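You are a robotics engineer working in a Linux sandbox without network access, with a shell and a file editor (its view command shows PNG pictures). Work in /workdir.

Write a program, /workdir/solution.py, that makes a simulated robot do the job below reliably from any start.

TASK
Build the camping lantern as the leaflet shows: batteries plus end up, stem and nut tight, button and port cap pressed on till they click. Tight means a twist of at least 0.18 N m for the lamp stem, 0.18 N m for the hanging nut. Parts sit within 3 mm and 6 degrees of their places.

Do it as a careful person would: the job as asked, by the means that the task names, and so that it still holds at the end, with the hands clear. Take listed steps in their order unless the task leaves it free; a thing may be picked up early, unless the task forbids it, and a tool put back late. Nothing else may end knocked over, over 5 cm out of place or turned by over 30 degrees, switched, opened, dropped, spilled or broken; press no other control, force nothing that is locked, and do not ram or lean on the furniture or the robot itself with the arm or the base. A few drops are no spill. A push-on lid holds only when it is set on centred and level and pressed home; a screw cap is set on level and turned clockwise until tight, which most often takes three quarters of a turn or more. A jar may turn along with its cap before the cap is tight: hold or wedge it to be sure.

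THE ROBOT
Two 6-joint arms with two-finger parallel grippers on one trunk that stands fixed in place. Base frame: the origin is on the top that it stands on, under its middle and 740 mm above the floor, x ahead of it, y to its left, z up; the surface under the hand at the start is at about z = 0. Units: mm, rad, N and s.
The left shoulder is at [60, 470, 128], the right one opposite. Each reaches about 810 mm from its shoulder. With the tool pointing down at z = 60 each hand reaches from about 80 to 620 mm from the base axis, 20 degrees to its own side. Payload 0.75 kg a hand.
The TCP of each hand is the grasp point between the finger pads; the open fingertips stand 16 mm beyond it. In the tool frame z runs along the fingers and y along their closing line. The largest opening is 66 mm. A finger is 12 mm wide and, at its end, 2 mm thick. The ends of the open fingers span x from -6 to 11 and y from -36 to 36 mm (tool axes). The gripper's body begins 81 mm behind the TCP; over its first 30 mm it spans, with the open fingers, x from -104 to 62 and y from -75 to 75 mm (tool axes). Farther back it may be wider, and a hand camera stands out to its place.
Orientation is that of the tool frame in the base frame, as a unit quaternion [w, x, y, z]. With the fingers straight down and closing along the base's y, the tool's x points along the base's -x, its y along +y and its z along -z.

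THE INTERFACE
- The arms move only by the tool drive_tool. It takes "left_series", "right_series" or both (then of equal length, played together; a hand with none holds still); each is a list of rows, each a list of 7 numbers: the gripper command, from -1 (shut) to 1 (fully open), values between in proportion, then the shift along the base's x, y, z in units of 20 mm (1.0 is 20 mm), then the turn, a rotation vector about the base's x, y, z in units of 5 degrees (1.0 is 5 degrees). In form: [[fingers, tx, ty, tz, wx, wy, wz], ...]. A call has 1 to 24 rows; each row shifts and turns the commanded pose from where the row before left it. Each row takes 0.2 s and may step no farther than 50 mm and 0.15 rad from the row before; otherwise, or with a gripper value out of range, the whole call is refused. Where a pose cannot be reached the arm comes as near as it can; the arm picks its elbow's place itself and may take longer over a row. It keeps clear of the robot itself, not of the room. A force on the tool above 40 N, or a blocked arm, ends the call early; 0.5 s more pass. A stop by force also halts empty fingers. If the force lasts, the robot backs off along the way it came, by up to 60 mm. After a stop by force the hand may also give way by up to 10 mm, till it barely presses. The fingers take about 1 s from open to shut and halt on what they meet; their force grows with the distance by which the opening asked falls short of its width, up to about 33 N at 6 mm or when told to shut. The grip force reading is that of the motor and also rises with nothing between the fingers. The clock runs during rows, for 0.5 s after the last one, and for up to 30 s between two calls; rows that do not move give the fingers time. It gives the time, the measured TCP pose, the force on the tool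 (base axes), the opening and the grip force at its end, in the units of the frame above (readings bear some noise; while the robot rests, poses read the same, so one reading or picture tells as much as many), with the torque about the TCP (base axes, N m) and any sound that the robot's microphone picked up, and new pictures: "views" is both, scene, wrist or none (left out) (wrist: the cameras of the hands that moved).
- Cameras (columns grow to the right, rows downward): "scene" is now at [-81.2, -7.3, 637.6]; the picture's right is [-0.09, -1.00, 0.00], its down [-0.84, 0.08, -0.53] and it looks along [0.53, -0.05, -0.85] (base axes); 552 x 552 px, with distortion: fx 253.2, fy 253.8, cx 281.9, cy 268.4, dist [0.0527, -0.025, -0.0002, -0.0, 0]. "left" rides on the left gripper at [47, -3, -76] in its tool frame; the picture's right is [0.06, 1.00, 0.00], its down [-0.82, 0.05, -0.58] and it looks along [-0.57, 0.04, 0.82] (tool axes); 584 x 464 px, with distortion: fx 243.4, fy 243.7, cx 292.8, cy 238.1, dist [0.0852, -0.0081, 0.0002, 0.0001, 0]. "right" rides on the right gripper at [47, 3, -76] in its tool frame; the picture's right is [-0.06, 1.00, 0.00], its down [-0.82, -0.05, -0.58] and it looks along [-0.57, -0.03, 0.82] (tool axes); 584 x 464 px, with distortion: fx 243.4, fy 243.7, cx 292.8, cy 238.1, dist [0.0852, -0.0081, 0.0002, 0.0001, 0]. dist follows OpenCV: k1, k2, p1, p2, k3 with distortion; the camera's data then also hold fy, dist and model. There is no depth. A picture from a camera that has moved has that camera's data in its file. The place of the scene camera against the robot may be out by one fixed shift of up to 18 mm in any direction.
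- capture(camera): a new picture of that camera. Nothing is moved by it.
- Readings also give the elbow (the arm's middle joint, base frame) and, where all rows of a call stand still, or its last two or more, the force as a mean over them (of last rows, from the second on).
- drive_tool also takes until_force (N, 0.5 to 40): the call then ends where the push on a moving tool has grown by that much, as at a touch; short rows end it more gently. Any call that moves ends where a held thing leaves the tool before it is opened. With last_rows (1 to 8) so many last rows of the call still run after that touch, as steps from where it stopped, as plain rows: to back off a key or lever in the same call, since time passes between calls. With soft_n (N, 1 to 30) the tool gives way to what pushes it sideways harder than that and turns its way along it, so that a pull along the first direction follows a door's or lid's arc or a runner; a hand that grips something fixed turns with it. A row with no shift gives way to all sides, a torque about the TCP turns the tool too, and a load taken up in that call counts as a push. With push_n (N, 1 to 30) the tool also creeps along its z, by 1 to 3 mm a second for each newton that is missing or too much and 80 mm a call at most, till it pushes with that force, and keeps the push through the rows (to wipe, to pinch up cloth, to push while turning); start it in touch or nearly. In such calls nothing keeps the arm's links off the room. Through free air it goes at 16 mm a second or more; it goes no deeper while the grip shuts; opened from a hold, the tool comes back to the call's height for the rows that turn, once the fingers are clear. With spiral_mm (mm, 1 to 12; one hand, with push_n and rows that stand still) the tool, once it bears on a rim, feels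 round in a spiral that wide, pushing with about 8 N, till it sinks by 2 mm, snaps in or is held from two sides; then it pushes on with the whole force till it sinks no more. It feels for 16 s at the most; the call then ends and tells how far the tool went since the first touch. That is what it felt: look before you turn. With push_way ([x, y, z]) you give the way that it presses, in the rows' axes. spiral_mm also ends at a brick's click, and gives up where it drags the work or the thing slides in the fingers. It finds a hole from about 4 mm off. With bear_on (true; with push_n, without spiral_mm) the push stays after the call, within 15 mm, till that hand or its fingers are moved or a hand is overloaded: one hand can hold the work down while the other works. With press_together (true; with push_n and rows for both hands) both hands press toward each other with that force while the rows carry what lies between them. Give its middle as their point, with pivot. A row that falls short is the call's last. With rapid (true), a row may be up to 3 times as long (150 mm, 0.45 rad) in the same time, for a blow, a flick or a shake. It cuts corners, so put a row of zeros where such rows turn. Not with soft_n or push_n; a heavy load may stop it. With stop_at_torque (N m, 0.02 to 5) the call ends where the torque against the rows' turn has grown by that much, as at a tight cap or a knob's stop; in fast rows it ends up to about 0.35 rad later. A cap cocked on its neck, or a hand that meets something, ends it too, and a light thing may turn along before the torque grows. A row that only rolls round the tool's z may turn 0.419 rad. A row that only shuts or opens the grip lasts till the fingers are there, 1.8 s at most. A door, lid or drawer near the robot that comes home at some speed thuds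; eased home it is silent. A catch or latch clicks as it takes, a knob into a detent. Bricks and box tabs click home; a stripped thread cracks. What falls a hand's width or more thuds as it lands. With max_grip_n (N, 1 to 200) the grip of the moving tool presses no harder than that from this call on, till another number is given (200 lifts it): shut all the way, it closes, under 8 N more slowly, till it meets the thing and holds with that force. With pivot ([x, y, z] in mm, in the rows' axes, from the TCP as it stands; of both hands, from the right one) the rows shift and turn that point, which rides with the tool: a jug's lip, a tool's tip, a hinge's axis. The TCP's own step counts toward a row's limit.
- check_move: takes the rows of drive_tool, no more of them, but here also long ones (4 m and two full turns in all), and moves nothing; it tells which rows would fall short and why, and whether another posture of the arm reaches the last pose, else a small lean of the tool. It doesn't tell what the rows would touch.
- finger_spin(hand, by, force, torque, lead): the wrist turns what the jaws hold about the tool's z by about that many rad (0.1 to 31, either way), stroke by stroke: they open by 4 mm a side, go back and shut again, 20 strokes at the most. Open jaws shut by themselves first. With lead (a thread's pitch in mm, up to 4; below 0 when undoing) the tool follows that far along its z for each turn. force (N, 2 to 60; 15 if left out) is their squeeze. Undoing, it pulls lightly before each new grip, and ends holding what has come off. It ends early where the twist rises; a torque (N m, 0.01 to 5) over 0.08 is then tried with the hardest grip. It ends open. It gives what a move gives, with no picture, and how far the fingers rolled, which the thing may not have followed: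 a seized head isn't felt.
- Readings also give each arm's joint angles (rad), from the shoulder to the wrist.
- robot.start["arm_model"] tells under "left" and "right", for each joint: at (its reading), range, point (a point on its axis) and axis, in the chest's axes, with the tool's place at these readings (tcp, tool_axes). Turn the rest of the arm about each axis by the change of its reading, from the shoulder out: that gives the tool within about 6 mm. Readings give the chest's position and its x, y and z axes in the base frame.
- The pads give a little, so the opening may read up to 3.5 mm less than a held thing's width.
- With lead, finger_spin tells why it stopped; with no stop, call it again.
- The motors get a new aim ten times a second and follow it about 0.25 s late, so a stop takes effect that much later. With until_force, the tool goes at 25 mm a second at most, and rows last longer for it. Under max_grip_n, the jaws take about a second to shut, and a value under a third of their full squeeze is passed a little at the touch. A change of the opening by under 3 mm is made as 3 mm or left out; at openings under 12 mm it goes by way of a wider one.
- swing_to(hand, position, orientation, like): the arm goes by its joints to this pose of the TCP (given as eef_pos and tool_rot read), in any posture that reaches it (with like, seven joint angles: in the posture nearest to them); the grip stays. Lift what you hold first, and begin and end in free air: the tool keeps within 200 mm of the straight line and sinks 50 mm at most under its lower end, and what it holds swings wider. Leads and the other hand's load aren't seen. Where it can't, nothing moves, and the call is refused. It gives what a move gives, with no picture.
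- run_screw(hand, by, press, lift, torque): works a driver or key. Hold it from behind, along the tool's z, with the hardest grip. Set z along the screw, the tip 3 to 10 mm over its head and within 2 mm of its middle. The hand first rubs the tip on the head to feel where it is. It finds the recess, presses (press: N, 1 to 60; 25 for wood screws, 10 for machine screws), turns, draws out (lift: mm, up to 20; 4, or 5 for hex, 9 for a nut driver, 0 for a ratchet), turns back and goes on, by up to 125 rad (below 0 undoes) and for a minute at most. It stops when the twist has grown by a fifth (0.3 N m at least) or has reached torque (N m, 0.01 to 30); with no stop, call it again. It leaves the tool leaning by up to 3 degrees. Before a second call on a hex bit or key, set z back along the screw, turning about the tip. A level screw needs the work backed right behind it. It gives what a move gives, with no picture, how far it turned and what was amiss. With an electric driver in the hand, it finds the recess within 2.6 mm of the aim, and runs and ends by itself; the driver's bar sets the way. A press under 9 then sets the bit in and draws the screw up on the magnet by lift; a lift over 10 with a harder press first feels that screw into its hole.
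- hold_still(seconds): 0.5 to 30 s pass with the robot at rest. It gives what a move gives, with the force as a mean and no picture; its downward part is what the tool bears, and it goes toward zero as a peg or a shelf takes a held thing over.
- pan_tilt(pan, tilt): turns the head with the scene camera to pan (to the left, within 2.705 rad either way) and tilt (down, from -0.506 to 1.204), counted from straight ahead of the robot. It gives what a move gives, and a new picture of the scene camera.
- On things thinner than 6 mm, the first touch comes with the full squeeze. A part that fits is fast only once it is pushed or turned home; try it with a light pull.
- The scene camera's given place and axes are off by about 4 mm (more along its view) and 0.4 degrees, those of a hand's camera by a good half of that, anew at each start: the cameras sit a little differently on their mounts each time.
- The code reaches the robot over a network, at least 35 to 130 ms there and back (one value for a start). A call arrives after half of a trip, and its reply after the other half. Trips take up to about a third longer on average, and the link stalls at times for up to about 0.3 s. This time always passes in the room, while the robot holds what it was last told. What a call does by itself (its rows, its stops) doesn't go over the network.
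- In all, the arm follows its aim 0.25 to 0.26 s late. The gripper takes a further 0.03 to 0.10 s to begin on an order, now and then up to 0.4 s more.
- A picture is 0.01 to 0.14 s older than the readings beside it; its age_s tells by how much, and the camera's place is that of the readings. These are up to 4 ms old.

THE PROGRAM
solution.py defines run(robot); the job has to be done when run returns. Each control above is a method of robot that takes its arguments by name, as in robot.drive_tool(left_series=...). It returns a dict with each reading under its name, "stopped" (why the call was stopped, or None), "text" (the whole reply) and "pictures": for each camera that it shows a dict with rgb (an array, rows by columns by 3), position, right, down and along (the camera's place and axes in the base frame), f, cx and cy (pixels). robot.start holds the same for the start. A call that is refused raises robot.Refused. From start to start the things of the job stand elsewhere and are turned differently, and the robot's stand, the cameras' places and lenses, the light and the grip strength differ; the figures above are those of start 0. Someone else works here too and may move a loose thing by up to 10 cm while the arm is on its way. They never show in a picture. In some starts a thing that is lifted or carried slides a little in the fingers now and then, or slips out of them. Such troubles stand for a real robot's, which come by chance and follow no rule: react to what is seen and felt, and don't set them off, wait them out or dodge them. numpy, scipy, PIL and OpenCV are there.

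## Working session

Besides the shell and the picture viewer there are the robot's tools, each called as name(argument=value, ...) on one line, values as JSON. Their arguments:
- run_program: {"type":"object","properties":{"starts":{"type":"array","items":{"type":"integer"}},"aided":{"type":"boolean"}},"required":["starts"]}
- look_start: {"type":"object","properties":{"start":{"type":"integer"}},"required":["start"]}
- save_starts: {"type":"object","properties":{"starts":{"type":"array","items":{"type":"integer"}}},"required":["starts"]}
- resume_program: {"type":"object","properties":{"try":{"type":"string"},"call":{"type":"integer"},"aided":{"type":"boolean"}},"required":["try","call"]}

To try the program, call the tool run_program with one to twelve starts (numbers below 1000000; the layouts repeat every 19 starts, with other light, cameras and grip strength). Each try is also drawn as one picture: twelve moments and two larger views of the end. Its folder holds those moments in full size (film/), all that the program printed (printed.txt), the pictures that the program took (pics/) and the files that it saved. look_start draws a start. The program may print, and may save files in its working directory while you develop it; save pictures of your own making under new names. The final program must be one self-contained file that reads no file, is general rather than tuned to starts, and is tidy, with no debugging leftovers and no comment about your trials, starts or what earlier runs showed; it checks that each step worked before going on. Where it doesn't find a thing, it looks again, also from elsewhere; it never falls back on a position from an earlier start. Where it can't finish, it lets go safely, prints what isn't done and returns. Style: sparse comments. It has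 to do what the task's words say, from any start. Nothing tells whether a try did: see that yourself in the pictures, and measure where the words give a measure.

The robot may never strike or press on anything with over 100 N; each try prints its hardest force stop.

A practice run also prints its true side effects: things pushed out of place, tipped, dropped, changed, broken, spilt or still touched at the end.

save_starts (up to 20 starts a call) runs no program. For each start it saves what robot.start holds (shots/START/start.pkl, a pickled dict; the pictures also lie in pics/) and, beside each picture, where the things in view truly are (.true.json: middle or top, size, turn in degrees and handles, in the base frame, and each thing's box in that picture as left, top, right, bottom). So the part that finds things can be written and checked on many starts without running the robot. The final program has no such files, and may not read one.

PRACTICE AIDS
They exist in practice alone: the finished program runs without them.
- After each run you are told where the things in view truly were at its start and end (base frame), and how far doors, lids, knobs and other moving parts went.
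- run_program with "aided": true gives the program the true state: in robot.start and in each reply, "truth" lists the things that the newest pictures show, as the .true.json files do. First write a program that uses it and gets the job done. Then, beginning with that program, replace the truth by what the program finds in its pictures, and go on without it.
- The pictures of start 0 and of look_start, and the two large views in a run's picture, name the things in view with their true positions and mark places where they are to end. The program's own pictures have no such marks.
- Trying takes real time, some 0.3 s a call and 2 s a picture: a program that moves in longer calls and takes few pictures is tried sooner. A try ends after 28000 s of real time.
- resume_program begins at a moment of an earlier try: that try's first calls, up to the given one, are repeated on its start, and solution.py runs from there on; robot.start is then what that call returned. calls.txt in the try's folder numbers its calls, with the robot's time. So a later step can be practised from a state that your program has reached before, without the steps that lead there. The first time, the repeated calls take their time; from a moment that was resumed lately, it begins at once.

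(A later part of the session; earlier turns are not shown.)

```bash
cd /workdir && cat src/g_skills.py
```

```text
# ---------------------------------------------------------------- handling

GRIPS = {  # height on the thing when it stands and when it lies, width there, squeeze
    'base': (62, 0, 8, 200), 'button': (14, 12, 25, 25), 'cap': (14, 11, 18, 10), 'battery': (43, 41, 26, 200),
    'cover': (38, 0, 50, 200), 'stem': (60, 55, 25, 200), 'seal': (12.5, 0, 4.5, 200), 'diffuser': (62, 58, 36, 15),
    'globe': (96, 96, 56, 20), 'rod': (147, 145, 6, 200), 'reflector': (19.5, 0, 29, 200), 'hood': (36, 0, 44, 200),
    'nut': (14, 16, 33, 200)}
ASIDE = {'stem': (1.8, 0, 0), 'nut': (1.8, 0, 0), 'seal': (3, 27.8, 0)}
LENGTHS = {'battery': 50, 'button': 18, 'cap': 16, 'nut': 46}  # of what can be gripped by its ends


def grip_point(thing):
    return Z * (LENGTHS[thing.kind] / 2 if thing.endwise else GRIPS[thing.kind][int(thing.lies)])


def grip_width(thing):
    return LENGTHS[thing.kind] if thing.endwise else GRIPS[thing.kind][2]


def grip(kind, point, azimuth, pitch):
    """The tool pose that holds a thing with this point on its axis; the seal is held by its wall."""
    return tool_at(np.maximum(point, (-np.inf, -np.inf, 10)) + heading(azimuth) @ ASIDE.get(kind, (0, 0, 0)), azimuth, pitch)


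class Handler(Lookout):
    """Taking things up and setting them down."""

    def effort(self, arm, T, rise, width, cloud):
        """How awkward it is to come down to a tool pose from rise above it. After failures, chance has a say."""
        path = [arm.joints(shifted(T, Z * h)) for h in np.linspace(0, rise, int(rise / 25) + 2)]
        gap = all(q is not None for q in path) and min(arm.clearance(q, cloud, width) for q in path)
        if gap <= 2:
            return np.inf
        elbow, wrist = np.min(path, 0)[[2, 4]]
        return 20 / min(gap, 25) + 0.3 / min(wrist, 0.8) + 0.5 / (elbow - 0.35) + abs(path[0][5]) / 2.6 \
            + self.failures * self.chance.uniform(0, 0.7)

    def azimuths(self, arm, point):
        return self.base.yaw + (round((arm.outward(point) - self.base.yaw) / (15 * DEG)) + np.arange(-11, 12)) * 15 * DEG

    def taking(self, arm, thing, azimuth, pitch, cloud, T):
        """The effort to grip the thing at T."""
        point = carry(T, grip_point(thing))
        return self.effort(arm, grip(thing.kind, point, azimuth, pitch), self.overhead(thing) + 50, grip_width(thing) + 16, cloud)

    def overhead(self, thing):
        """How far above their grip the fingers are clear of the thing."""
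        top = GRIPS[thing.kind][2] / 2 if thing.lies else thing.shape.height - grip_point(thing)[2]
        return top + 10

    def make_way(self, arm, point):
        if norm((self.other(arm).at - point)[:2]) < 250:
            self.park(self.other(arm))

    def pick(self, arm, thing, azimuth, pitch):
        clear, point, yaw = self.overhead(thing), grip_point(thing), thing.yaw

        def above(rise):
            T = grip(thing.kind, carry(thing.pose(), point), azimuth + (thing.yaw - yaw) * thing.lies, pitch)
            return shifted(T, Z * rise)
        self.make_way(arm, thing.at)
        arm.opening = grip_width(thing) + 16
        back = shifted(above(clear + 50), -70 * np.sin(max(pitch, 0)) * level(azimuth))
        arm.travel(back if self.effort(arm, back, 0, 66, arm.obstacles()) < 8 else above(clear + 50))
        self.follow(arm, thing)
        arm.line(above(clear + 14))
        self.follow(arm, thing)
        arm.settle(above(clear + 3), within=2)
        arm.line(above(4), rest=3)
        self.look(arm, thing)
        arm.settle(above(0), within=0.7)
        thing.rest, thing.source = np.eye(4) if thing.parent else thing.pose(), (thing.parent, thing.relative())
        self.close(arm, thing)
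        if thing is not self.base:
            arm.shift(Z * 60)
            self.look(arm, thing)

    def close(self, arm, thing):
        width = grip_width(thing)
        arm.set_jaws(0, GRIPS[thing.kind][3])
        if not max(width - 6, 1) < arm.width < width + 3:
            arm.set_jaws(width + 16)
            raise Trouble(f'the {thing.kind} is not in the grip')
        if thing.lies:  # the jaws turn it square
            turn, point = wrap(4 * (bearing(arm.pose()[:3, 1]) - thing.yaw)) / 4, grip_point(thing)
            thing.local = thing.local @ frame(point, rot(thing.local[2, :3] * turn)) @ frame(-point)
        thing.pass_to(arm, np.array([0.3, 2, 0.3, 0.01, 0.01, 0.01]), PAD)
        thing.pin(grip_point(thing), arm, Y, -ASIDE.get(thing.kind, (0, 0))[1], 0.3)
        arm.load, arm.held_width, thing.fitted = thing, arm.width, False

    def holding(self, arm, foot, azimuth):
        """The tool pose that stands the held thing upright with its foot at the given point."""
        T = inv(arm.load.relative())
        return upright(*foot, azimuth + PI / 2 - bearing(T[:3, 1])) @ T

    def release(self, arm, by=11):
        """Slacken the grip before opening it, so that the thing gets no kick."""
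        thing, arm.load = arm.load, None
        if thing.held:
            thing.put(None, thing.pose(), np.zeros(6))
        arm.set_jaws(0, 1)
        arm.set_jaws(grip_width(thing) + (6 if thing.kind == 'seal' else by), 1)
        arm.drive([], max_grip_n=200)
        thing.endwise = False

    def hindering(self, thing, margin, *poses):
        """What lies within margin of the thing at or between these poses; None stands for the robot itself."""
        sides = ConvexHull(np.vstack([carry(T, thing.shape.cloud)[:, :2] for T in poses])).equations
        clouds = {t: carry(t.pose(), t.shape.cloud) for t in self.things if t.known and thing not in (t, t.parent)}
        return [t for t, cloud in {None: np.vstack(FIXTURES), **clouds}.items()
                if ((cloud[:, :2] @ sides[:, :2].T + sides[:, 2]).max(1) < margin).any()]

    def drag(self, arm, T):
        """Slide the held base, which is too heavy to lift, to the pose T."""
        try:
            for _ in range(3):
                arm.line(shifted(T, Z) @ inv(self.base.relative()), step=8)
        finally:
            arm.relax()
            self.release(arm, 24)
            self.base.put(None, upright(*self.base.at[:2], 0, self.base.yaw), 4 * JOSTLE)
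            arm.shift(Z * 80)
            self.park(arm)
            self.base.found = False

    def set_down(self, arm, T):
        """Put the held thing down in the pose T."""
        thing = arm.load
        self.make_way(arm, T[:3, 3])
        arm.travel(shifted(T, Z * 60) @ inv(thing.relative()))
        self.look(arm, thing)
        arm.feed(shifted(T, Z * (35 if thing.kind == 'rod' else 12)) @ inv(thing.relative()), thing.relative()[:3, 3], 20)
        arm.feed(shifted(T, Z * -8) @ inv(thing.relative()), thing.relative()[:3, 3], 3, give=4)
        self.release(arm, 16)
        thing.put(None, T, 4 * JOSTLE * (1, 1, 1, 1, 1, thing.lies), thing.middle)
        arm.shift(Z * (self.overhead(thing) + 30))

    def lay_aside(self, arm):
        """Put the held thing back into the rack, or down on the nearest free place."""
        thing, cloud = arm.load, arm.obstacles(alone=True)
        if thing.source[0] is self.rack:
            self.set_down(arm, self.rack.pose() @ thing.source[1])
            return thing.put(*thing.source, JOSTLE)
        for T in self.places(thing, range(0, 360, 30)):
            if not self.hindering(thing, 20, T) and self.effort(arm, T @ inv(thing.relative()), 60, 66, cloud) < 8:
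                return self.set_down(arm, T)
        raise Trouble(f'no room for the {thing.kind}')

    def grips(self, arm, thing, cloud):
        """The cost, azimuth and pitch of each way in which an arm can take a thing up."""
        square = thing.yaw + thing.endwise * PI / 2
        azimuths = square + np.radians([0, -20, 20, 180, 160, 200]) if thing.lies else self.azimuths(arm, thing.at)
        for azimuth, pitch in itertools.product(azimuths, np.arange(-40, 61, 10) * DEG):
            if (cost := self.taking(arm, thing, azimuth, pitch, cloud, thing.pose())) < np.inf:
                yield cost + 2 * abs(pitch) + 10 * thing.lies * abs(np.sin(azimuth - square)), azimuth, pitch

    def move(self, thing, goals):
        """Bring the thing to the first of these poses that an arm can reach. False if there is no way."""
        clouds = {arm: arm.obstacles([thing], alone=True) for arm in self.arms}
        for thing.endwise in (False, thing.lies and thing.kind in LENGTHS):
            if grips := [(arm, *way) for arm in self.arms for way in self.grips(arm, thing, clouds[arm])]:
                break
        for T in itertools.islice(goals, 40 * bool(grips)):
            turn = rotvec(T[:3, :3] @ thing.pose()[:3, :3].T)[2]
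            pull = unit(T[:3, 3] - thing.at) * (thing is self.base)  # best borne by a pad, not by friction
            costs = [cost + self.taking(arm, thing, azimuth + turn, pitch, clouds[arm], T) + abs(level(azimuth) @ pull)
                     for arm, cost, azimuth, pitch in grips]
            if min(costs) < np.inf:
                arm, _, azimuth, pitch = grips[np.argmin(costs)]
                self.pick(arm, thing, azimuth, pitch)
                (self.drag if thing is self.base else self.set_down)(arm, T)
                self.survey()
                return True
        thing.endwise = False
        return False

    def shoves(self, thing, distance):
        """The ways to push a thing into the open with the shut fingertips: an arm and its poses at start and end."""
        own, middle = carry(thing.pose(), thing.shape.cloud), thing.middle * (1, 1, 0)
        clouds = {arm: arm.obstacles([thing], alone=True) for arm in self.arms}
        around = cKDTree(clouds[self.arms[0]])

        def room(way):
            return np.minimum([around.query(own + way * d)[0].min() for d in np.linspace(0, distance, 6)], 30)
        ways = [way for way in level(np.arange(0, 360, 15) * DEG) if room(way).min() > min(room(way)[0] - 4, 10)]
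        for way in sorted(ways, key=lambda way: norm(middle + way * distance - 300 * X) - room(way).sum()):
            rear = middle + way * ((own - middle) @ way).min() + 4 * Z
            for pitch, arm in itertools.product(np.radians([0, 25, -15, -30, 50, -40]), self.arms):
                for R in (heading(azimuth, pitch) for azimuth in self.azimuths(arm, middle)):
                    start, end = (frame(rear + way * d - R @ (3, 0, 14), R) for d in (-12, distance - 5))
                    if self.effort(arm, start, 50, 0, np.vstack([clouds[arm], own])) < np.inf \
                            and self.effort(arm, end, 50, 0, clouds[arm]) < np.inf:
                        yield arm, start, end

    def shove(self, thing, distance=45):
        """Push a thing away from what hems it in. False if there is no way."""
        was, (arm, start, end) = thing.middle, next(self.shoves(thing, distance), [None] * 3)
        if arm:
            self.make_way(arm, was)
            arm.opening = 20
            arm.travel(shifted(start, Z * 50))
            self.follow(arm, thing)
            arm.set_jaws(0)
            arm.feed(shifted(start, thing.middle - was), PAD, 12)
            arm.line(shifted(end, thing.middle - was), step=3)
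            way, thing.tumbled = unit((end - start)[:3, 3]), thing.kind in TOPPLING
            thing.put(None, shifted(thing.pose(), way * (distance - 5)), 8 * JOSTLE)
            arm.shift(Z * 50 - 10 * way)
        return bool(arm)

    def clear_away(self, thing, distance, *poses):
        """Move a loose part to a free place at a distance from these poses."""
        if thing.tumbled:
            self.hunt(thing)
        distant = (T for T in self.places(thing) if min(apart(T, P)[0] for P in poses) > distance + thing.shape.radius)
        return self.move(thing, (T for T in distant if not self.hindering(thing, 35, T)))

    def places(self, thing, turns=(0,), step=20):
        """Poses of the thing all over the middle of the table, the nearest first."""
        rest = thing.rest if thing.parent else thing.pose()
        spots = sorted(grid(range(130, 460, step), range(-360, 361, step), [rest[2, 3]]), key=lambda p: norm(p - thing.at))
        return (frame(p, rot(Z * turn * DEG) @ rest[:3, :3]) for p in spots for turn in turns)

    def screened(self, arm, T, point, margin):
        """Whether a thing hides the point from the camera of the arm at T."""
        sight = [point, carry(T, arm.camera.relative()[:3, 3])]
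        rays = [(t.shape, *carry(inv(t.pose()), sight)) for t in self.things if t.known and not t.held]
        return any(shape.hides(p[None], eye, margin)[0] for shape, p, eye in rays)

    def post(self, arm, point, work, across=None):
        """Put the idle hand, clear of the other's poses of work, where it sees the point square to a direction."""
        across = np.cross(Z, work[0][:3, 1]) if across is None else across
        worker, best, chosen = self.other(arm), np.inf, None
        cloud = np.vstack([arm.obstacles()] + [worker.cloud(inverse(worker.shoulder, T, False)) for T in work]
                          + [carry(T @ worker.load.relative(), worker.load.shape.cloud) for T in work if worker.load])
        for distance, pitch, turn in itertools.product((170, 200, 240), range(70, 0, -10), range(-60, 61, 20)):
            R = heading(arm.outward(point) + turn * DEG, pitch * DEG)
            T = arm.facing(point, distance, R)
            q = arm.joints(T)
            cost = abs(turn) / 6 + abs(pitch - 45) + distance / 2 + 120 * (1 - abs(R[:, 1] @ across))
            if cost < best and q is not None and q[4] > 0.35 and T[2, 3] > 50 and arm.clearance(q, cloud, 66) > 25:
                if (cost := cost + 60 * self.screened(arm, T, point + 15 * Z, 3)) < best:
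                    best, chosen = cost, T
        if chosen is None:
            return self.park(arm)
        arm.opening = 66
        arm.travel(chosen)

    def hover(self, point, distance, axis=np.zeros(3)):
        """A hand's view of the point, if possible a free one from above and square to the given axis."""
        best, chosen = np.inf, None
        for arm in self.arms:
            cloud = arm.obstacles(alone=True)
            for azimuth, pitch in itertools.product(self.azimuths(arm, point), (10, 0, 25, 40, -20)):
                T = arm.facing(point, distance, heading(azimuth, pitch * DEG))
                cost = abs(pitch - 10) / 30 + 4 * abs(level(azimuth) @ axis)
                if cost < best and (cost := cost + self.effort(arm, T, 0, 66, cloud)) < best:
                    if (cost := cost + 5 * self.screened(arm, T, point + 10 * Z, 8)) < best:
                        best, chosen = cost, (arm, T)
        if chosen:
            arm, T = chosen
            arm.opening = 66
            with contextlib.suppress(NoWay):
                self.park(self.other(arm))
                arm.travel(T)
                return self.look(arm)[0]

    def examine(self, thing):
        """Look closely at how a thing rests, and turn it on its side if it is upside down. False if it isn't there."""
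        for _ in range(3):
            thing.found = False
            view = self.hover(thing.middle, 125 + 1.3 * thing.shape.span, thing.pose()[:3, 2] * thing.lies)
            if not view or not self.find(view, thing, 60):
                return False
            wrong = self.world.wrong_way_round(view, thing)
            if wrong and not thing.lies:
                self.lay_over(thing)
            elif wrong is not None:
                if wrong:
                    thing.swap_ends()
                thing.tumbled = False
                return True
        raise Trouble(f'the ends of the {thing.kind} cannot be told apart')

    def hunt(self, thing):
        """Search with the hands' cameras, first where the thing was last seen and then all over the table."""
        thing.tumbled, last = True, thing.middle * (1, 1, 0)
        if thing.found and self.examine(thing):
            return
        for spot in [last] + sorted(grid((120, 340, 560), (-450, -170, 170, 450), [0]), key=lambda p: norm(p - last)):
            view = self.hover(spot, 330)
            if view and self.find(view, thing) and self.examine(thing):
                return
        raise Trouble(f'the {thing.kind} is nowhere to be seen')

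    def lay_over(self, thing, pitch=55 * DEG):
        ways = [(self.taking(arm, thing, azimuth, pitch, arm.obstacles([thing], alone=True), thing.pose()), arm, azimuth)
                for arm in self.arms for azimuth in self.azimuths(arm, thing.at)]
        cost, arm, azimuth = min(ways, key=lambda way: way[0])
        if cost == np.inf:
            return self.move(thing, (T for T in self.places(thing, step=60) if not self.hindering(thing, 70, T)))
        thing.tumbled = False
        self.pick(arm, thing, azimuth, pitch)
        thing.tumbled = True
        thing.rest = frame(Z * thing.shape.radius, heading(azimuth, pitch - PI / 2) @ thing.relative()[:3, :3])
        self.lay_aside(arm)

    def calibrate(self, arm):
        """Look at the base from several sides, which shows the errors of the arm's joints."""
        self.survey()
        for turn, height in ((0, 200), (-70, 150), (70, 150)):
            azimuth = arm.outward(self.base.at) + turn * DEG
            for pitch in np.arange(0, 60, 10) * DEG:
                T = tool_at(self.base.at + Z * height - 40 * level(azimuth), azimuth, pitch)
                if self.effort(arm, T, 0, 66, arm.obstacles()) < 3:
                    arm.travel(T)
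                    self.follow(arm, self.base)
                    break
```

```bash
cd /workdir && cat src/h_build.py src/i_run.py
```

```text
# ---------------------------------------------------------------- building

SEATS = {  # heights of a part's foot: clear of what it goes on, where fits begin, as far as it is lowered, and home
    'button': (48, [48], 44, 41.5), 'cap': (48, [48], 44, 41.5), 'battery': (40, [40], 11, 12), 'cover': (100, [80], 41, 42),
    'stem': (100, [100], 94, 88), 'seal': (225, [], 85, 86), 'diffuser': (225, [168], 87.5, 88),
    'globe': (225, [88], 82, 78), 'rod': (72, [40], 23, 20), 'reflector': (225, [225, 178], 171, 171.5),
    'hood': (225, [225, 203, 180], 171.5, 172), 'nut': (225, [225], 221, 211)}
PITCHES = {'seal': [50]}
FREE_STROKES = {'stem': 3, 'nut': 5}
TIGHT = 0.33


class Builder(Handler):
    """The steps of the leaflet."""

    def spot(self, thing, z):
        return carry(self.base.pose(), (*thing.place, z))

    def foot(self, thing):
        return carry(inv(self.base.pose()), thing.at)

    def surroundings(self, arm, thing):
        return arm.obstacles([thing] + self.every('stem') * (thing.kind == 'seal'), alone=True)

    def plan(self, thing, T):
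        """The arm, azimuth and pitch with which a part at T is best taken so that it can be fitted."""
        top, _, low, _ = SEATS[thing.kind]
        seat, best, chosen = self.spot(thing, low) + grip_point(thing), np.inf, None
        for arm in self.arms:
            cloud = self.surroundings(arm, thing)
            if thing.lies:
                yaw = bearing(T[:3, 2])
                ways = [([yaw], p, p + 90) for p in (-38, -30, -20, -10, 0)] + [([yaw + PI], 50, -40)]
            else:
                ways = [(self.azimuths(arm, T[:3, 3]), p, p) for p in PITCHES.get(thing.kind, (0, 10, 20, 30, 40, -10, -20))]
            for azimuths, before, after in ways:
                cost = (abs(before) + abs(after) + 8 * (thing.kind == 'rod') * max(10 - after, 0)) * DEG
                first, take = min((self.taking(arm, thing, a, before * DEG, cloud, T), a) for a in azimuths)
                if cost + first + 1 < best:
                    second = min(self.effort(arm, grip(thing.kind, seat, a, after * DEG), top - low + 20,
                                             GRIPS[thing.kind][2] + 12, cloud) for a in self.azimuths(arm, seat))
                    if cost + first + second < best:
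                        best, chosen = cost + first + second, (arm, take, before * DEG)
        return chosen

    def handy(self, point, margin=0):
        """Whether one hand can screw the nut onto a lantern there, the other help, and the rods be brought to its far side."""
        reach = [norm((point - arm.shoulder)[:2]) + margin for arm in self.arms]
        return min(reach) < 492 and max(reach) < 560 and reach[int(self.rack.at[1] < 0)] < 522 and point[0] > 160 + margin

    def corridor(self, T):
        """Poses that the base may take on its way to T, as its console swings round to trail behind."""
        now = self.base.pose()
        swing = np.cross(now[:3, 1], unit(T[:3, 3] - now[:3, 3]))[2]
        return [now] + [T @ upright(0, 0, 0, a) for a in np.linspace(min(swing, 0) - 0.5, max(swing, 0) + 0.5, 5)]

    def loose(self, thing):
        return bool(thing) and thing.kind in SEATS and not thing.parent

    def draw_near(self):
        """Bring the base within good reach, clearing parts from its way if need be."""
        for _ in range(7):
            if self.handy(self.base.at):
                return
            goals = [(self.hindering(self.base, 12, *self.corridor(T)), T) for T in self.places(self.base) if self.handy(T[:3, 3], 12)]
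            in_way, T = min(goals, key=lambda goal: sum(1 if self.loose(thing) else 99 for thing in goal[0]))
            if not in_way:
                self.move(self.base, [T for in_way, T in goals if not in_way])
            elif not any(self.clear_away(thing, 160, T, self.base.pose()) for thing in filter(self.loose, in_way)):
                return

    def compare(self, arm, jostled=0.7):
        """Look at the lantern with both hands' cameras. Returns the things that are seen."""
        for doubt in (jostled, 8):
            self.world.state.loosen(self.base.index, doubt * JOSTLE)
            seen = {t for a in (arm, self.other(arm)) for t, there in self.look(a, self.base)[1].items() if there}
            if any(self.base in (t, t.parent) for t in seen):
                return seen
        self.base.found = False
        raise Trouble('the base is not where it was')

    def blind(self, arm, thing, T):
        """The cost of a pose in which the stem hides a rod's top from the hand's camera."""
        return 5 * (thing.kind == 'rod' and self.screened(arm, T, self.spot(thing, 190), 8))

    def insert(self, arm):
        """Lower the held part to its seat."""
        thing, helper = arm.load, self.other(arm)
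        top, fits, low, _ = SEATS[thing.kind]
        force = 27 if thing.kind == 'globe' else 7  # the globe drives the seal home
        gentle = thing.kind == 'rod' or thing.kind in ('reflector', 'hood', 'nut') and self.failures < 3  # rods tip at any jolt
        seat, cloud = self.spot(thing, low), self.surroundings(arm, thing)
        poses = {a: self.holding(arm, seat, a) for a in self.azimuths(arm, seat)}
        cost, azimuth = min((self.effort(arm, T, top - low + 20, arm.width + 10, cloud) + self.blind(arm, thing, T), a)
                            for a, T in poses.items())
        if cost == np.inf:
            self.lay_aside(arm)
            raise Trouble(f'the {thing.kind} was badly held')

        def at(z, turn=0):
            return self.holding(arm, self.spot(thing, z) + aside, azimuth + turn)

        def lower(z, step, give=7):
            return arm.feed(at(z), thing.relative()[:3, 3], step, give)

        def enter(fit):
            lower(fit + 11, 12)
            if fit == first:
                self.compare(arm)
                across, doubt = thing.doubt(self.base)
                if gentle and doubt > 0.47:
                    with contextlib.suppress(NoWay):
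                        self.post(helper, self.spot(thing, fit), work, across)
                        self.compare(arm, 0)
            if lower(max(fit - 4, low), 2, force) or not fits:
                return True
            for turn in (0.15, -0.15, 0) * (thing.kind == 'hood'):  # this sweeps leaning rods under its rim
                if fit - 2.5 < thing.at[2] < low + 15:
                    arm.line(at(thing.at[2], turn), push_n=4, push_way=[0, 0, -1])
            if thing.at[2] > fit - 2.5 and not gentle:
                arm.push(force + 1, spiral_mm=3 + attempt)
            return fit - 2.5 > thing.at[2] > DECK * (thing.kind in PINS)  # a cap that seems lower has slid in the fingers

        def withdraw(z):
            arm.shift(Z * max(z - thing.at[2], 10))
            self.world.state.loosen(thing.index, 3 * SLIDE)
            self.compare(arm, 3)
        first, aside = max(fits + [low + 3]), 0
        work = [at(z) for z in np.linspace(low, top + 30, 6)]
        self.post(helper, self.spot(thing, 0.8 * first), work)
        arm.travel(at(top + 20))
        if abs(arm.pose()[2, 2]) < 0.6:  # the readings of a level hand are less true
            self.world.state.loosen(arm.slack, 3 * SLACK)
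        self.compare(arm)
        for attempt in itertools.count():
            if all(map(enter, fits or [first])):
                break
            withdraw(first + 22 if attempt < 3 else top + 20)
            if attempt == 3:
                raise Trouble(f'the {thing.kind} does not go on')
            aside = level(2.4 * attempt) * 0.5 * attempt
        for harder in (force + 3, 26) if fits and not lower(low, 8, force) and thing.kind != 'rod' else ():
            if thing.at[2] > low + 3:
                arm.push(force) if gentle else arm.push(harder, spiral_mm=3)
        if thing.kind == 'globe':
            arm.push(force)
            for aside in (0, *4 * level(np.arange(4) * PI / 2), 0, 0):  # rocking it levels the seal
                arm.line(at(thing.at[2]), push_n=force - 4, push_way=[0, 0, -1])
            arm.relax()
        if thing.kind == 'rod':
            self.compare(arm)
        if fits and (thing.at[2] > low + 5 or thing.kind == 'rod' and norm(self.foot(thing)[:2] - thing.place) > 9):
            withdraw(top + 20)
            raise Trouble(f'the {thing.kind} does not go home')

    def fetch(self, thing):
        """Take a part up so that it can be fitted. Failing that, move it to a better place, or a neighbour away from it."""
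        turns = (0, -45, 45, -90, 90, -135, 135, 180) if thing.lies else (0,)
        for self.keep_out in KEEP_OUT:
            thing.endwise = False
            way = self.plan(thing, thing.pose())
            if not way and thing.lies and thing.kind in ('diffuser', 'globe', 'rod'):
                thing.swap_ends()
                way = self.plan(thing, thing.pose())
            if way:
                return self.pick(way[0], thing, *way[1:])
            better = (T for T in self.places(thing, turns, 60) if not self.hindering(thing, 45, T) and self.plan(thing, T))
            if self.loose(thing) and self.move(thing, better):
                raise Trouble(f'the {thing.kind} had to be moved')
        neighbours = [t for margin in (15, 40, 70) for t in self.hindering(thing, margin, thing.pose())]
        nearest = next(filter(self.loose, neighbours), None)
        if not (nearest and self.clear_away(nearest, 120, thing.pose()) or self.loose(thing) and self.shove(thing)):
            if self.base in neighbours:
                self.shove(self.base)
        raise Trouble(f'the {thing.kind} is hard to get at')

    def leave(self, arm):
        thing = arm.load
        z = SEATS[thing.kind][3] if thing.kind in ('globe', 'rod') else thing.at[2]
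        thing.put(self.base, upright(*thing.place, z), np.array([0.7, 0.7, 2, 0.025, 0.025, 0]))
        thing.fitted = True
        if thing.kind == 'globe':
            self.one('seal').put(self.base, upright(0, 0, z - 8), np.array([0.3, 0.3, 2, 0.01, 0.01, 0]))
        if thing.kind == 'rod':
            arm.load = None
            arm.set_jaws(0, 1.5)
            arm.feed(shifted(arm.pose(), -4.5 * Z), PAD, 2, 3)
            self.centre(arm, thing)
            self.balance(arm, thing)
            arm.shift(Z * 45)
        else:
            self.release(arm)
            arm.shift(Z * 30)
            self.confirm(arm, thing)

    def sway(self, view, rod):
        """How far the top of a rod in its hole is from plumb; None if it does not show."""
        offsets = grid(*[np.arange(-11.2, 11.3, 0.4)] * 2, [0])
        score = sum(view.rod_end(self.spot(rod, 180) + offsets, self.spot(rod, 30))) * (norm(offsets, axis=1) < 11.5)
        return offsets[score.argmax()] if score.max() > 1.25 else None

    def sight(self, arm, rod):
        """The sway of the rod between an arm's fingers."""
        self.world.state.loosen(self.base.index, 0.5 * JOSTLE)
        return self.sway(self.look(arm, self.base)[0], rod)

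    def centre(self, arm, rod):
        """Bring a lightly held rod plumb and let go."""
        for _ in range(3):
            sway = self.sight(arm, rod)
            if sway is None or norm(sway) < 0.7:
                break
            arm.settle(shifted(arm.pose(), -0.9 * sway - 0.7 * Z), within=0.35)
        arm.set_jaws(36)

    def balance(self, arm, rod):
        """Take a rod again till it stays upright: its hole has so much play that it may tip."""
        misses = 0
        for leeway in np.arange(1, 5, 0.2).clip(2.7):
            sway = self.sight(arm, rod)
            if sway is not None and norm(sway) < leeway:
                return
            if sway is not None:
                arm.settle(shifted(arm.pose(), self.spot(rod, 168) + 0.9 * sway - carry(arm.pose(), PAD)), within=1)
                arm.set_jaws(0, 8)
                self.centre(arm, rod)
            elif (misses := misses + 1) < 3:
                arm.shift(Z * 12)
            else:
                rod.found, rod.fitted, rod.done, rod.tumbled = False, False, False, True
                raise Trouble('the rod is not in its hole')

    def steady(self, _):
        """Once all rods stand, check them from above and straighten any that has tipped since."""
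        for _ in range(4 * all(rod.fitted for rod in self.every('rod'))):
            self.world.state.loosen(self.base.index, JOSTLE)
            view = self.hover(self.base.at + 180 * Z, 180, self.base.pose()[:3, 0])
            sways = {rod: view and self.sway(view, rod) for rod in self.every('rod')}
            rod = next((rod for rod, sway in sways.items() if sway is not None and norm(sway) > 4), None)
            if not rod:
                return
            arm = self.approach(rod, 168, 45, 36, (10, 20, 30, 40))[0]
            arm.shift(-25 * Z)
            self.balance(arm, rod)
            arm.shift(Z * 45)

    def put_on(self, thing):
        if not thing.held:
            self.fetch(thing)
        arm, self.clicks, thing.strokes = thing.parent, 0, 0
        self.insert(arm)
        self.leave(arm)

    def confirm(self, arm, thing):
        """Make sure that a part has stayed on the lantern: if it doesn't show there, look for it on the table."""
        seen = self.compare(arm, 2.5)
        arm.shift(Z * 15 + 45 * np.cross(Z, arm.pose()[:3, 1]) * (thing.kind == 'seal'))
        if thing not in seen and thing.kind != 'globe':
            thing.found, thing.tumbled = False, True
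            self.survey()
            thing.found, thing.fitted = True, thing.parent is self.base
            if not thing.fitted:
                raise Trouble(f'the {thing.kind} fell off')

    def approach(self, thing, z, rise, width, pitches):
        """Bring the better placed hand to rise above a height on a fitted part. Returns its arm, azimuth and pitch."""
        point, ways = self.spot(thing, z), []
        for arm in self.arms:
            cloud = arm.obstacles([thing], alone=True)
            for azimuth, pitch in itertools.product(self.azimuths(arm, point), np.radians(pitches)):
                T = tool_at(point, azimuth, pitch)
                bother = 3 * pitch + apart(arm.pose(), T)[1] / 3 + norm(point - arm.shoulder) / 200 + self.blind(arm, thing, T)
                ways.append((self.effort(arm, T, rise, width, cloud) + bother, arm, azimuth, pitch))
        cost, arm, azimuth, pitch = min(ways, key=lambda way: way[0])
        if cost == np.inf:
            raise Trouble(f'no hand gets at the fitted {thing.kind}')
        self.post(self.other(arm), self.spot(thing, 0.8 * z), [tool_at(point + Z * h, azimuth, pitch) for h in (0, rise)])
        arm.set_jaws(width)
        arm.travel(tool_at(point + Z * rise, azimuth, pitch))
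        self.compare(arm)
        return arm, azimuth, pitch

    def press(self, thing):
        """Press the button or the cap with shut fingertips till it clicks."""
        arm, azimuth, pitch = self.approach(thing, 66, 30, 0, (0, 10, 20))
        arm.settle(shifted(tool_at(self.spot(thing, 76), azimuth, pitch), -8 * pitch * level(azimuth)), within=1)
        arm.push(30 if thing.strokes else 28)
        arm.shift(Z * 40)
        thing.strokes += 1
        if self.clicks:
            return thing.put(self.base, upright(*thing.place, SEATS[thing.kind][3]), np.array([0.4, 0.4, 0.7, 0.01, 0.01, 0]))
        self.confirm(arm, thing)
        if thing.strokes < 3:
            raise Trouble(f'the {thing.kind} did not click')
        print(f'The {thing.kind} was pressed three times, but no click was heard.')

    def brace(self, arm, work):
        """Hold the base down with the idle hand's fingertips, clear of the other hand's poses of work."""
        worker, best, chosen = self.other(arm), -np.inf, None
        fixed = arm.obstacles([self.base], alone=True)
        moving = np.vstack([worker.cloud(inverse(worker.shoulder, T, False)) for T in work])
        for side, pitch, turn, roll in itertools.product(range(4), (30, 40, 50, 60), range(-60, 61, 20), (0, -1, 1)):
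            point = carry(self.base.pose(), (58 + 3 * (side == 3)) * level(side * PI / 2) + Z * DECK)
            R = heading(arm.outward(point) + turn * DEG, pitch * DEG) @ rot(Z * roll * PI / 2)
            T = frame(point - R @ (5, 0, 16), R)
            q = arm.joints(T)
            if q is not None and q[4] > 0.35 and arm.joints(shifted(T, Z * 15 - 30 * R[:, 2])) is not None:
                merit = min(arm.clearance(q, fixed, 0), 6) * 5 - abs(turn) / 20 - pitch / 20 + 30
                if merit > best and (merit := merit - max(30 - arm.clearance(q, moving, 0), 0)) > best:
                    best, chosen = merit, T
        if chosen is None:
            raise Trouble('no hand can hold the base')
        arm.opening = 0
        arm.travel(shifted(chosen, Z * 15 - 30 * chosen[:3, 2]))
        arm.line(shifted(chosen, Z * 8))
        arm.settle(shifted(chosen, Z * 5), within=1)
        arm.drive([], rest=8, push_n=12, push_way=[0, 0, -1], bear_on=True)

    def twist(self, arm, angle, rows, **options):
        """Roll the wrist clockwise by an angle a row. Returns the torque against it and whether it was stopped."""
        axis = arm.reading[:3, 2]
        reply = arm.send([np.r_[0, 0, 0, axis * angle]] * rows + [REST] * 3, **options)
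        return -axis @ reply[arm.name + '_torque'], bool(reply['stopped'])

    def stroke(self, arm, pace):
        """Turn as far as the wrist allows, and gently once it gets stiff. True when the thread is tight."""
        while arm.q[5] < 2.7 - pace:
            torque, stopped = self.twist(arm, pace, min(int((2.75 - arm.q[5]) / pace), 21), stop_at_torque=0.1, push_n=3)
            for _ in range(20 * (stopped or torque > 0.15)):
                if arm.q[5] < 2.95 and self.twist(arm, 0.015, 1)[0] > TIGHT:
                    return True
        return False

    def screw(self, thing):
        height, _, width, _ = GRIPS[thing.kind]
        arm = self.approach(thing, thing.at[2] + height, 30, width + 14, (0,))[0]
        helper = self.other(arm)
        arm.line(grip(thing.kind, self.spot(thing, thing.at[2] + height + 3), bearing(-arm.pose()[:3, 0]), 0))
        self.brace(helper, [arm.pose() @ upright(0, 0, 10, a) for a in np.arange(0, 2 * PI, 0.4)])
        tight, there = False, True
        for _ in range(11):
            thing.put(self.base, upright(0, 0, thing.at[2]), np.array([0.2, 0.2, 1.5, 0.003, 0.003, 0]))
            self.twist(arm, (-2.7 - arm.q[5]) / 15, 15)
            self.world.state.loosen(self.base.index, 2 * JOSTLE)
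            self.look(arm, self.base)
            arm.settle(grip(thing.kind, carry(thing.pose(), Z * height), bearing(-arm.pose()[:3, 0]), 0))
            arm.set_jaws(0)
            if there := arm.width > width - 6:
                thing.strokes += 1
                tight = self.stroke(arm, 0.26 if thing.strokes <= FREE_STROKES[thing.kind] else 0.1)
            arm.set_jaws(width + 13)
            arm.shift(Z * 12)
            if tight or not there:
                break
        helper.shift(Z * 30 - 30 * helper.pose()[:3, 2])
        thing.put(self.base, upright(0, 0, SEATS[thing.kind][3] + 1), np.array([0.2, 0.2, 3, 0.003, 0.003, 0]))
        arm.shift(Z * 30)
        if not tight:
            self.confirm(arm, thing)
            raise Trouble(f'the {thing.kind} does not get tight')

    def install(self, thing):
        for arm in self.arms:
            if arm.load and (arm.load is not thing or thing.endwise or thing.tumbled):
                self.lay_aside(arm)
        if self.failures and not self.one('cover').fitted:
            self.base.found = False
        self.survey()
        thing.tumbled |= self.failures >= 3 and self.loose(thing)
        for wanted in [self.base] + [self.rack] * (thing.parent is self.rack) + [thing]:
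            if not wanted.found or wanted.tumbled and not wanted.parent:
                self.hunt(wanted)
        if not self.one('battery').fitted and not thing.held:
            self.draw_near()
        if not thing.fitted:
            self.put_on(thing)
        finish = {'button': self.press, 'cap': self.press, 'stem': self.screw, 'rod': self.steady, 'nut': self.screw}
        if thing.kind in finish:
            finish[thing.kind](thing)
        thing.done = True

    def recover(self):
        """Open a hand that has lost its load or was stopped at work, and see whether the load fell back into the rack."""
        for arm in self.arms:
            if (thing := arm.load) and not arm.held_width:
                self.release(arm, 24)
                thing.found, thing.tumbled = thing.source[0] is self.rack, True
                if thing.found:
                    thing.put(*thing.source, WOBBLE if thing.kind == 'rod' else 5 * JOSTLE)
                    thing.found = bool(self.look(arm, self.rack)[1].get(thing))
                arm.shift(Z * 40)
            elif not arm.load and not arm.opening and arm.width > 3:
                arm.set_jaws(arm.width + 14)

    def insist(self, step, *arguments):
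        for attempt in itertools.count():
            self.failures = min(attempt, 4)
            try:
                self.recover()
                return step(*arguments)
            except (Trouble, ValueError, cv2.error) as trouble:
                if attempt == 8:
                    raise Trouble(trouble) from None

    def withdraw(self):
        for arm in self.arms:
            if arm.load:
                self.lay_aside(arm)
        for arm in sorted(self.arms, key=lambda arm: -arm.at[2]):
            self.park(arm)

    def steps(self):
        places = {'battery': WELLS, 'rod': ROD_HOLES, **{kind: [place] for kind, place in PINS.items()}}
        for kind in SEATS:
            for thing, place in zip(self.every(kind), places.get(kind, [(0, 0)])):
                thing.place = np.array(place, float)
                yield thing


def run(robot):
    builder = Builder(robot)
    parts = list(builder.steps())
    try:
        builder.insist(builder.wake)
        for arm in builder.arms:
            builder.insist(builder.calibrate, arm)
        for _ in range(len(parts) + 5):
            if left := [part for part in parts if not part.done]:
                builder.insist(builder.install, left[0])
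    except Trouble as trouble:
        print(f'Stopped because {trouble}.')
    if left := [part.kind for part in parts if not part.done]:
        print(f"Not done: {', '.join(left)}.")
    try:
        builder.insist(builder.withdraw)
    except Trouble as trouble:
        print(f'The hands could not be cleared away: {trouble}.')
```

```bash
cd /workdir && cat src/e_arm.py
```

```text
# ---------------------------------------------------------------- arms

SLACK = np.array([0.15, 0.25, 0.25, 0.25, 0.3, 0.25]) * DEG
SAG = np.array([0, 0.8, 0.8, 1, 1, 0]) * DEG
FINGER_EDGES = [((-4.08, 0.8, 8.24), (-23.22, 6.12, -44.62)), ((7.6, 0.07, 15.94), (2.22, -0.02, 15.76)),
                ((16.87, 20.51, -25.96), (9.66, 4.68, 10.17))]
FINGER_HULL = np.array([(-4, 0.8, 8), (2, 0, 16), (7.6, 0, 16), (9.7, 4.7, 10), (-32, 8, -68), (-32, 40, -68),
                        (22, 31, -50), (22, 8, -58)])
MIRROR = np.array([1, -1, 1])
FINGER_BOXES = np.array([(-5, 10, 0, 6, 6, 16), (-10, 14, 1, 13, -8, 6), (-17, 18, 2, 21, -27, -8),
                         (-27, 23, 4, 32, -81, -27)], float).reshape(-1, 3, 2)
HAND_BOXES = np.array([(-22, 18, -76, 76, -108, -81), (-45, 15, -22, 22, -140, -85), (-130, -45, -25, 25, -140, -96),
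                       (15, 62, -24, 24, -102, -72), (-42, 42, -42, 42, -235, -140)], float).reshape(-1, 3, 2)
FIXTURES = [hoops((52, 0), (52, 20), (52, 40)), np.vstack([hoops((34, z)) - X * z / 3 for z in range(0, 400, 20)])] + [
    hoops(*circles) + (x, y, 0) for y in (-470, 470)
    for x, *circles in ((60, (110, 0), (110, 15)), (60, (75, 40), (75, 70), (75, 100)), (-80, (65, 0), (65, 75)))]
KEEP_OUT = [np.vstack([circle(r, z, 60, y, 48)[0] for z in range(90, 200, 20) for y in (-470, 470)]
                      + [circle(52, z, -z / 3, 0, 20)[0] for z in range(60, 400, 20)])
            for r in (116, 104)]  # where the robot lets no hand go, with and without room to spare
PLAY = np.array([0.11, 0.21, 0.13, 0.1, 0.17, 0.1]) * DEG
STILL = np.array([0.05, 0.15, 0.1, 0.15, 0.15, 0.4]) * DEG
FINE = np.array([0.4, 0.4, 0.7, 0.4 * DEG, 0.4 * DEG, 0.8 * DEG])
DETOUR = np.array([0.3, 0.3, 0.3, 0.4, 0.2, 0.7])
ROW = np.repeat([20, 5 * DEG], 3)
REST = np.zeros(6)
PAD = np.array([2.5, 0, 8])  # the middle of a grip in the tool frame
TIP = np.array([8.5, 0, 16])


def hand_boxes(width):
    finger = FINGER_BOXES + Y[:, None] * min(width, 66) / 2
    return np.vstack([finger, np.sort(finger * MIRROR[:, None]), HAND_BOXES])


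HAND_CLOUD = box_cloud(hand_boxes(60))
LINK_CLOUD = corners((-24, 24) * 3)


class Limb(Node):
    """Where an arm's tool truly is: the read joint angles plus lasting and passing errors."""

    def __init__(self, state, name, start):
        self.state, self.name, self.q = state, name, None
        self.shoulder = np.array([60, 470 if name == 'left' else -470, 128.0])
        self.offset, self.sag, self.slack = state.add(np.full(6, 2 * DEG)), state.add(SAG), state.add(SLACK)
        self.read(start)
        lens = inv(self.reading) @ camera_frame(start['pictures'][name])
        self.camera = Camera(state, self, lens, np.array([2.5, 2.5, 2.5, 0.3 * DEG, 0.3 * DEG, 0.3 * DEG]))

    def read(self, reply):
        w, x, y, z = reply[self.name + '_tool_rot']
        self.reading = frame(reply[self.name + '_eef_pos'], Rotation.from_quat([x, y, z, w]).as_matrix())
        q = inverse(self.shoulder, self.reading, strict=False)
        if self.q is not None:
            self.state.fade(self.slack, SLACK, np.exp(-norm(q - self.q) / 2))
        self.q, self.width = q, reply[self.name + '_width']
        tool, axes, points = forward(self.shoulder, q)
        self.lever = np.cross(carry(tool, -100 * Z) - points, axes)[:, 2] / 300

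    @property
    def error(self):
        return self.state.x[self.offset] + self.state.x[self.sag] * self.lever + self.state.x[self.slack]

    def pose(self):
        return forward(self.shoulder, self.q + self.error)[0]

    def gain(self):
        _, axes, points = forward(self.shoulder, self.q + self.error)
        G = np.zeros((6, len(self.state.x)))
        G[:, self.offset] = G[:, self.slack] = np.hstack([np.cross(points, axes), axes]).T
        G[:, self.sag] = G[:, self.offset] * self.lever
        return G

    def cloud(self, q):
        """Points all over the arm at true joint angles q."""
        tool, _, joints = forward(self.shoulder, q)
        links = [p + LINK_CLOUD for a, b in (joints[1:3], joints[2:4]) for p in np.linspace(a, b, 10)]
        return np.vstack(links + [carry(tool, HAND_CLOUD)])

    def pieces(self):
        """Point sets whose hulls make up the arm."""
        tool, _, joints = forward(self.shoulder, self.q + self.error)
        ball = corners((-28, 28) * 3)
        links = [np.vstack([a + (b - a) * f + ball for f in (t, t + 0.25)])
                 for a, b in (joints[1:3], joints[2:4]) for t in (0, 0.25, 0.5, 0.75)]
        finger = FINGER_HULL + Y * self.width / 2
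        return [carry(tool, p) for p in (finger, finger * MIRROR, *map(corners, HAND_BOXES))] + links

    def mask(self, view):
        for points in self.pieces()[:2 if view.camera is self.camera else None]:
            view.cover(points, 2)

    def fit_fingers(self, view):
        """Find how the camera sits on the hand from the edges of the open fingers."""
        p, t = (np.vstack(v)[::2] for v in zip(*[segment(a, b) for a, b in FINGER_EDGES]))
        p = p + Y * self.width / 2
        points = carry(self.pose(), np.vstack([p, p * MIRROR]))
        tangents = np.vstack([t, -t * MIRROR]) @ self.pose()[:3, :3].T
        state, start = self.state, self.state.x.copy()
        G = self.gain() - self.camera.gain()
        S = G @ state.P @ G.T
        for reach in (20, 16, 12, 9, 6, 4, 3, 3):
            uv, normals = view.trace(points, tangents)
            target, weight = view.edges(uv, -normals, reach, from_dark=True)
            miss, J = ((target - uv) * normals).sum(1), view.motion(points, normals)
            Jw = J.T * weight * view.shows(points) / (1 + (miss / (0.25 * reach)) ** 2)
            blend = inv(np.eye(6) + Jw @ J @ S)
            state.x = start + state.P @ G.T @ blend @ Jw @ (miss + J @ G @ (state.x - start))
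        good = np.mean((weight * (abs(miss) < 1))[view.shows(points)]) > 0.6
        if good:
            state.P = state.P - state.P @ G.T @ blend @ Jw @ J @ G @ state.P
        else:
            state.x = start
        return good


def between(A, B, f):
    return frame(A[:3, 3] + f * (B[:3, 3] - A[:3, 3]), rot(f * rotvec(B[:3, :3] @ A[:3, :3].T)) @ A[:3, :3])


def apart(A, B):
    return norm(B[:3, 3] - A[:3, 3]), norm(rotvec(B[:3, :3] @ A[:3, :3].T))


def tool_at(point, azimuth, pitch=0):
    R = heading(azimuth, pitch)
    return frame(point - R @ PAD, R)


class Arm(Limb):
    """An arm that moves to true poses, round whatever stands in its way."""

    def __init__(self, job, name):
        super().__init__(job.world.state, name, job.robot.start)
        self.job, self.lag, self.opening, self.load = job, np.zeros(6), 66, None
        side = np.sign(self.shoulder[1])
        self.home = tool_at(np.array([310, 500 * side, 290]), 0.12 * side)

    def joints(self, T):
        return inverse(self.shoulder, T)

    def outward(self, point):
        return bearing(point - self.shoulder)

    def facing(self, point, distance, R):
        """The pose with these axes in which the camera sees the point between the fingers."""
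        return frame(point - R @ (self.camera.relative()[:3, 3] + distance * unit(Z - 0.3 * X)), R)

    def play(self, q, way):
        """How far friction makes each joint trail its aim when it turns that way."""
        reach = norm((forward(self.shoulder, q)[2][3] - self.shoulder)[:2])
        return np.where(way > 0, PLAY, -PLAY - np.array([0, 0.002 * reach - 0.25, 0.33, 0, 0, 0]) * DEG)

    def send(self, steps, **options):
        rows = [[min(self.opening / 33 - 1, 1.0), *map(float, step / ROW)] for step in steps]
        return self.job.call('drive_tool', **{self.name + '_series': rows}, **options)

    def drive(self, path, rest=1, **options):
        """Take the joints through these readings, aiming past each by what friction holds back."""
        q, aim, rows = self.q, forward(self.shoulder, self.q + self.lag)[0], []
        start, moving = self.q, np.ptp([q, *path], axis=0) > STILL
        for goal in path:
            self.lag = np.where(moving, self.play(goal, goal - q), self.lag)
            q, last, aim = goal, aim, forward(self.shoulder, goal + self.lag)[0]
            distance, angle = apart(last, aim)
            n = int(max(distance / 48, angle / 0.145)) + 1
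            rows += [np.r_[(aim - last)[:3, 3], rotvec(aim[:3, :3] @ last[:3, :3].T)] / n] * n
        rows += [REST] * rest
        for i in range(0, len(rows), 24):
            reply = self.send(rows[i:i + 24], **options)
            if 'out of reach' in reply['text']:
                self.lag = np.zeros(6)
                raise Trouble(f'the {self.name} arm fell short')
            if reply['stopped']:
                break
        stuck = np.clip(self.lag + q - self.q, self.play(q, -PLAY), PLAY)
        self.lag = np.where(abs(self.q - start) > 0.08 * DEG, self.lag, stuck)
        if reply['stopped'] and path and 'push_n' not in options:
            self.lag = np.zeros(6)
            raise Trouble(f"the {self.name} arm {reply['stopped']}")
        return reply

    def line(self, T, step=20, **options):
        """Move straight to a true tool pose."""
        start = self.pose()
        distance, angle = apart(start, T)
        n = int(max(distance, angle * 250) / step) + 3
        return self.drive([inverse(self.shoulder, between(start, T, (i + 1) / n), False) - self.error
                           for i in range(n)], **options)

    def correct(self, point, shift, R):
        """Shift a point of the tool a little and turn it towards R, if possible without reversing shoulder or elbow."""
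        now, axes, joints = forward(self.shoulder, self.q + self.error)
        J = (np.hstack([np.cross(axes, carry(now, point) - joints), axes]) / FINE).T
        wanted, options = np.r_[shift, 0.7 * rotvec(R @ now[:3, :3].T)] / FINE, []
        for free in itertools.product((0, 1), repeat=2):
            A = J * (1, *free, 1, 1, 1)
            step = np.linalg.solve(A.T @ A + np.eye(6) / (1.5 * DEG) ** 2, A.T @ wanted)
            options.append((wanted @ (wanted - A @ step) + 3 * (step * self.lag < 0)[1:3].sum(), step))
        step = min(options, key=lambda option: option[0])[1]
        return self.drive([self.q + step * f for f in (1 / 3, 2 / 3, 1)])

    def settle(self, T, point=PAD, within=0.6):
        """Correct until the given point of the tool is where T puts it."""
        for leeway in np.arange(1, 3, 0.15):
            miss = carry(T, point) - carry(self.pose(), point)
            if norm(miss * (1, 1, 0.5)) < within * leeway and apart(self.pose(), T)[1] < 1.3 * DEG * leeway:
                return
            if leeway > 1.8 and miss[2] < -3:
                return self.relax()
            self.correct(point, 0.7 * miss, T[:3, :3])

    def feed(self, T, point, step, give=7):
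        """Lower a point of the tool to where T puts it, keeping it in line. False if something stops it short."""
        strain, target, forces = 0, carry(T, point), []
        while (miss := target - carry(self.pose(), point))[2] < -0.5 and strain <= give:
            if norm(miss[:2]) > 25:
                raise Trouble(f'the {self.name} hand is far off its line')
            down = np.clip(-miss[2], 1.5, 2.5 if strain else step)
            forces.append(self.correct(point, np.r_[0.65 * miss[:2], -down], T[:3, :3])[self.name + '_ft_force'][2])
            sunk = (target - miss - carry(self.pose(), point))[2]
            strain = 0 if sunk > 0.4 * down and strain < 5 else strain + down - sunk
            strain = max(strain, forces[-1] - min(forces) - 15)
        if strain > 3:
            self.relax()
        return strain <= give

    def push(self, force, **options):
        """Press down with a force, then ease off."""
        reply = self.drive([], rest=4 if options else 10, push_n=force, push_way=[0, 0, -1], **options)
        if not reply['stopped']:
            self.relax()

    def relax(self):
        """Stop pressing: a move that is ended by force makes the measured pose the commanded one."""
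        self.send([np.r_[1.5 * Z, 0, 0, 0]] * 12, until_force=0.5)
        self.lag = np.zeros(6)

    def shift(self, by):
        """Move by a vector, leaning the tool outward if the reach demands it."""
        T, bend = shifted(self.pose(), by), min(self.q[2] + self.error[2], JOINT_MIN[2]) - 0.03
        leaning = (frame(T[:3, 3], rot(level(self.q[0] - PI / 2) * a) @ T[:3, :3]) for a in np.arange(0, 0.4, 0.02))
        self.line(next((P for P in leaning if inverse(self.shoulder, P, False)[2] > bend), T))

    def set_jaws(self, width, force=200):
        self.opening = width
        return self.drive([], rest=4 if force > 8 else 9, max_grip_n=force)

    def obstacles(self, ignore=(), alone=False):
        clouds = [carry(t.pose(), t.shape.cloud) for t in self.job.world.things
                  if t.known and t not in ignore and not (self.load and self.load in (t, t.parent))]
        other = [arm.cloud(arm.q + arm.error) for arm in self.job.arms if arm is not self and not alone]
        return np.vstack(clouds + FIXTURES + other + [self.job.backdrop()])

    def clearance(self, q, cloud, width, under_way=False):
        """The least gap between the arm at true joint angles q and the cloud or the table."""
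        tool, _, joints = forward(self.shoulder, q)
        boxes = hand_boxes(width)
        local = carry(inv(tool), np.vstack([cloud, self.job.keep_out]))
        gaps = [box_gap(local[norm(local + 70 * Z, axis=1) < 230], boxes)]
        lowest = np.minimum(boxes[..., 0] * tool[2, :3], boxes[..., 1] * tool[2, :3]).sum(1) + tool[2, 3]
        gaps += [lowest[0 if under_way else 8:].min() - 5, level(q[0]) @ (joints[3] - self.shoulder) - 50]
        high = cloud[cloud[:, 2] > 105]
        for a, b in (joints[1:3], joints[2:4]):
            along = np.clip((high - a) @ (b - a) / 300 ** 2, 0, 1)[:, None]
            gaps.append(norm(high - a - along * (b - a), axis=1).min() - 35)
        if under_way and self.load:
            shape, T = self.load.shape, tool @ self.load.relative()
            local = carry(inv(T), cloud)
            x, y, z = local.T
            gaps.append(np.hypot((np.hypot(x, y) - shape.radius).clip(0), np.maximum(-z, z - shape.height).clip(0)).min())
            gaps += [carry(T, shape.cloud)[:, 2].min(), box_gap(local, shape.boxes)]
        return min(gaps)

    def sweep(self, *stops):
        """Joint angles at short steps along straight lines in joint space."""
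        path = []
        for a, b in zip(stops, stops[1:]):
            n = int(max(norm((b - a)[:3] * (500, 500, 400)) / 30, abs(b - a).max() / 0.11)) + 1
            path += [a + (b - a) * (i + 1) / n for i in range(n)]
        return path

    def raised(self, q, height):
        """The posture with the tool at this height, drawn in as far as the reach demands."""
        T = forward(self.shoulder, q)[0]
        for inward in range(0, 300, 20):
            up = self.joints(shifted(T, Z * max(height - T[2, 3], 0) - level(q[0]) * inward))
            if up is not None and up[2] >= min(q[2] - 0.01, 0.75):
                return up
        return q

    def detour(self, start, goal, free):
        """A free path between two postures, found by growing a random tree from each; None if they don't meet."""
        def grow(tree, target):
            branch = min(tree, key=lambda b: norm((b[-1] - target) / DETOUR))
            for q in itertools.takewhile(free, self.sweep(branch[-1], target)):
                tree.append(branch := branch + [q])
            return branch
        trees, chance = ([[start]], [[goal]]), self.job.chance
        hubs = [self.raised(start, 300), self.raised(goal, 300), self.joints(self.home)]
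        scattered = chance.normal(chance.dirichlet((1, 1, 1), 120) @ hubs, DETOUR)
        for i, target in enumerate([*hubs, *scattered.clip(JOINT_MIN + DETOUR, JOINT_MAX - DETOUR)]):
            a = grow(trees[i % 2], target)
            b = grow(trees[1 - i % 2], a[-1])
            if np.allclose(a[-1], b[-1]):
                return b + a[::-1] if i % 2 else a + b[::-1]

    def travel(self, T):
        """Move to a pose in free air."""
        now, goal, cloud = self.q + self.error, self.joints(T), self.obstacles()
        if goal is None:
            raise NoWay('a pose is out of reach')

        def gap(q):
            return self.clearance(q, cloud, self.width if self.load else self.opening, True)
        rising = (self.raised(now, self.at[2] + rise) for rise in range(20, 101, 20))
        start = max([now, *itertools.takewhile(lambda q: gap(q) > min(gap(now), 4) - 1, rising)], key=lambda q: min(gap(q), 15))
        wanted, best, chosen = min(25, 0.8 * gap(start), 0.8 * gap(goal)), 2, None
        for height in (0, 120, 170, 220, 270, 320, 370):
            path = self.sweep(start, self.raised(start, height), self.raised(goal, height), goal)
            if not (chosen and best >= wanted) and all(gap(q) > best for q in path):
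                best, chosen = min(map(gap, path)), path
        for margin in wanted * np.array([1, 0.6, 0.3]):
            if margin > best and (path := self.detour(start, goal, lambda q: gap(q) >= margin)):
                best, chosen = margin, path
        if chosen is None:
            raise NoWay(f'the {self.name} arm finds no free way')
        self.drive([q - self.error for q in self.sweep(now, start)[:-1] + chosen])
```

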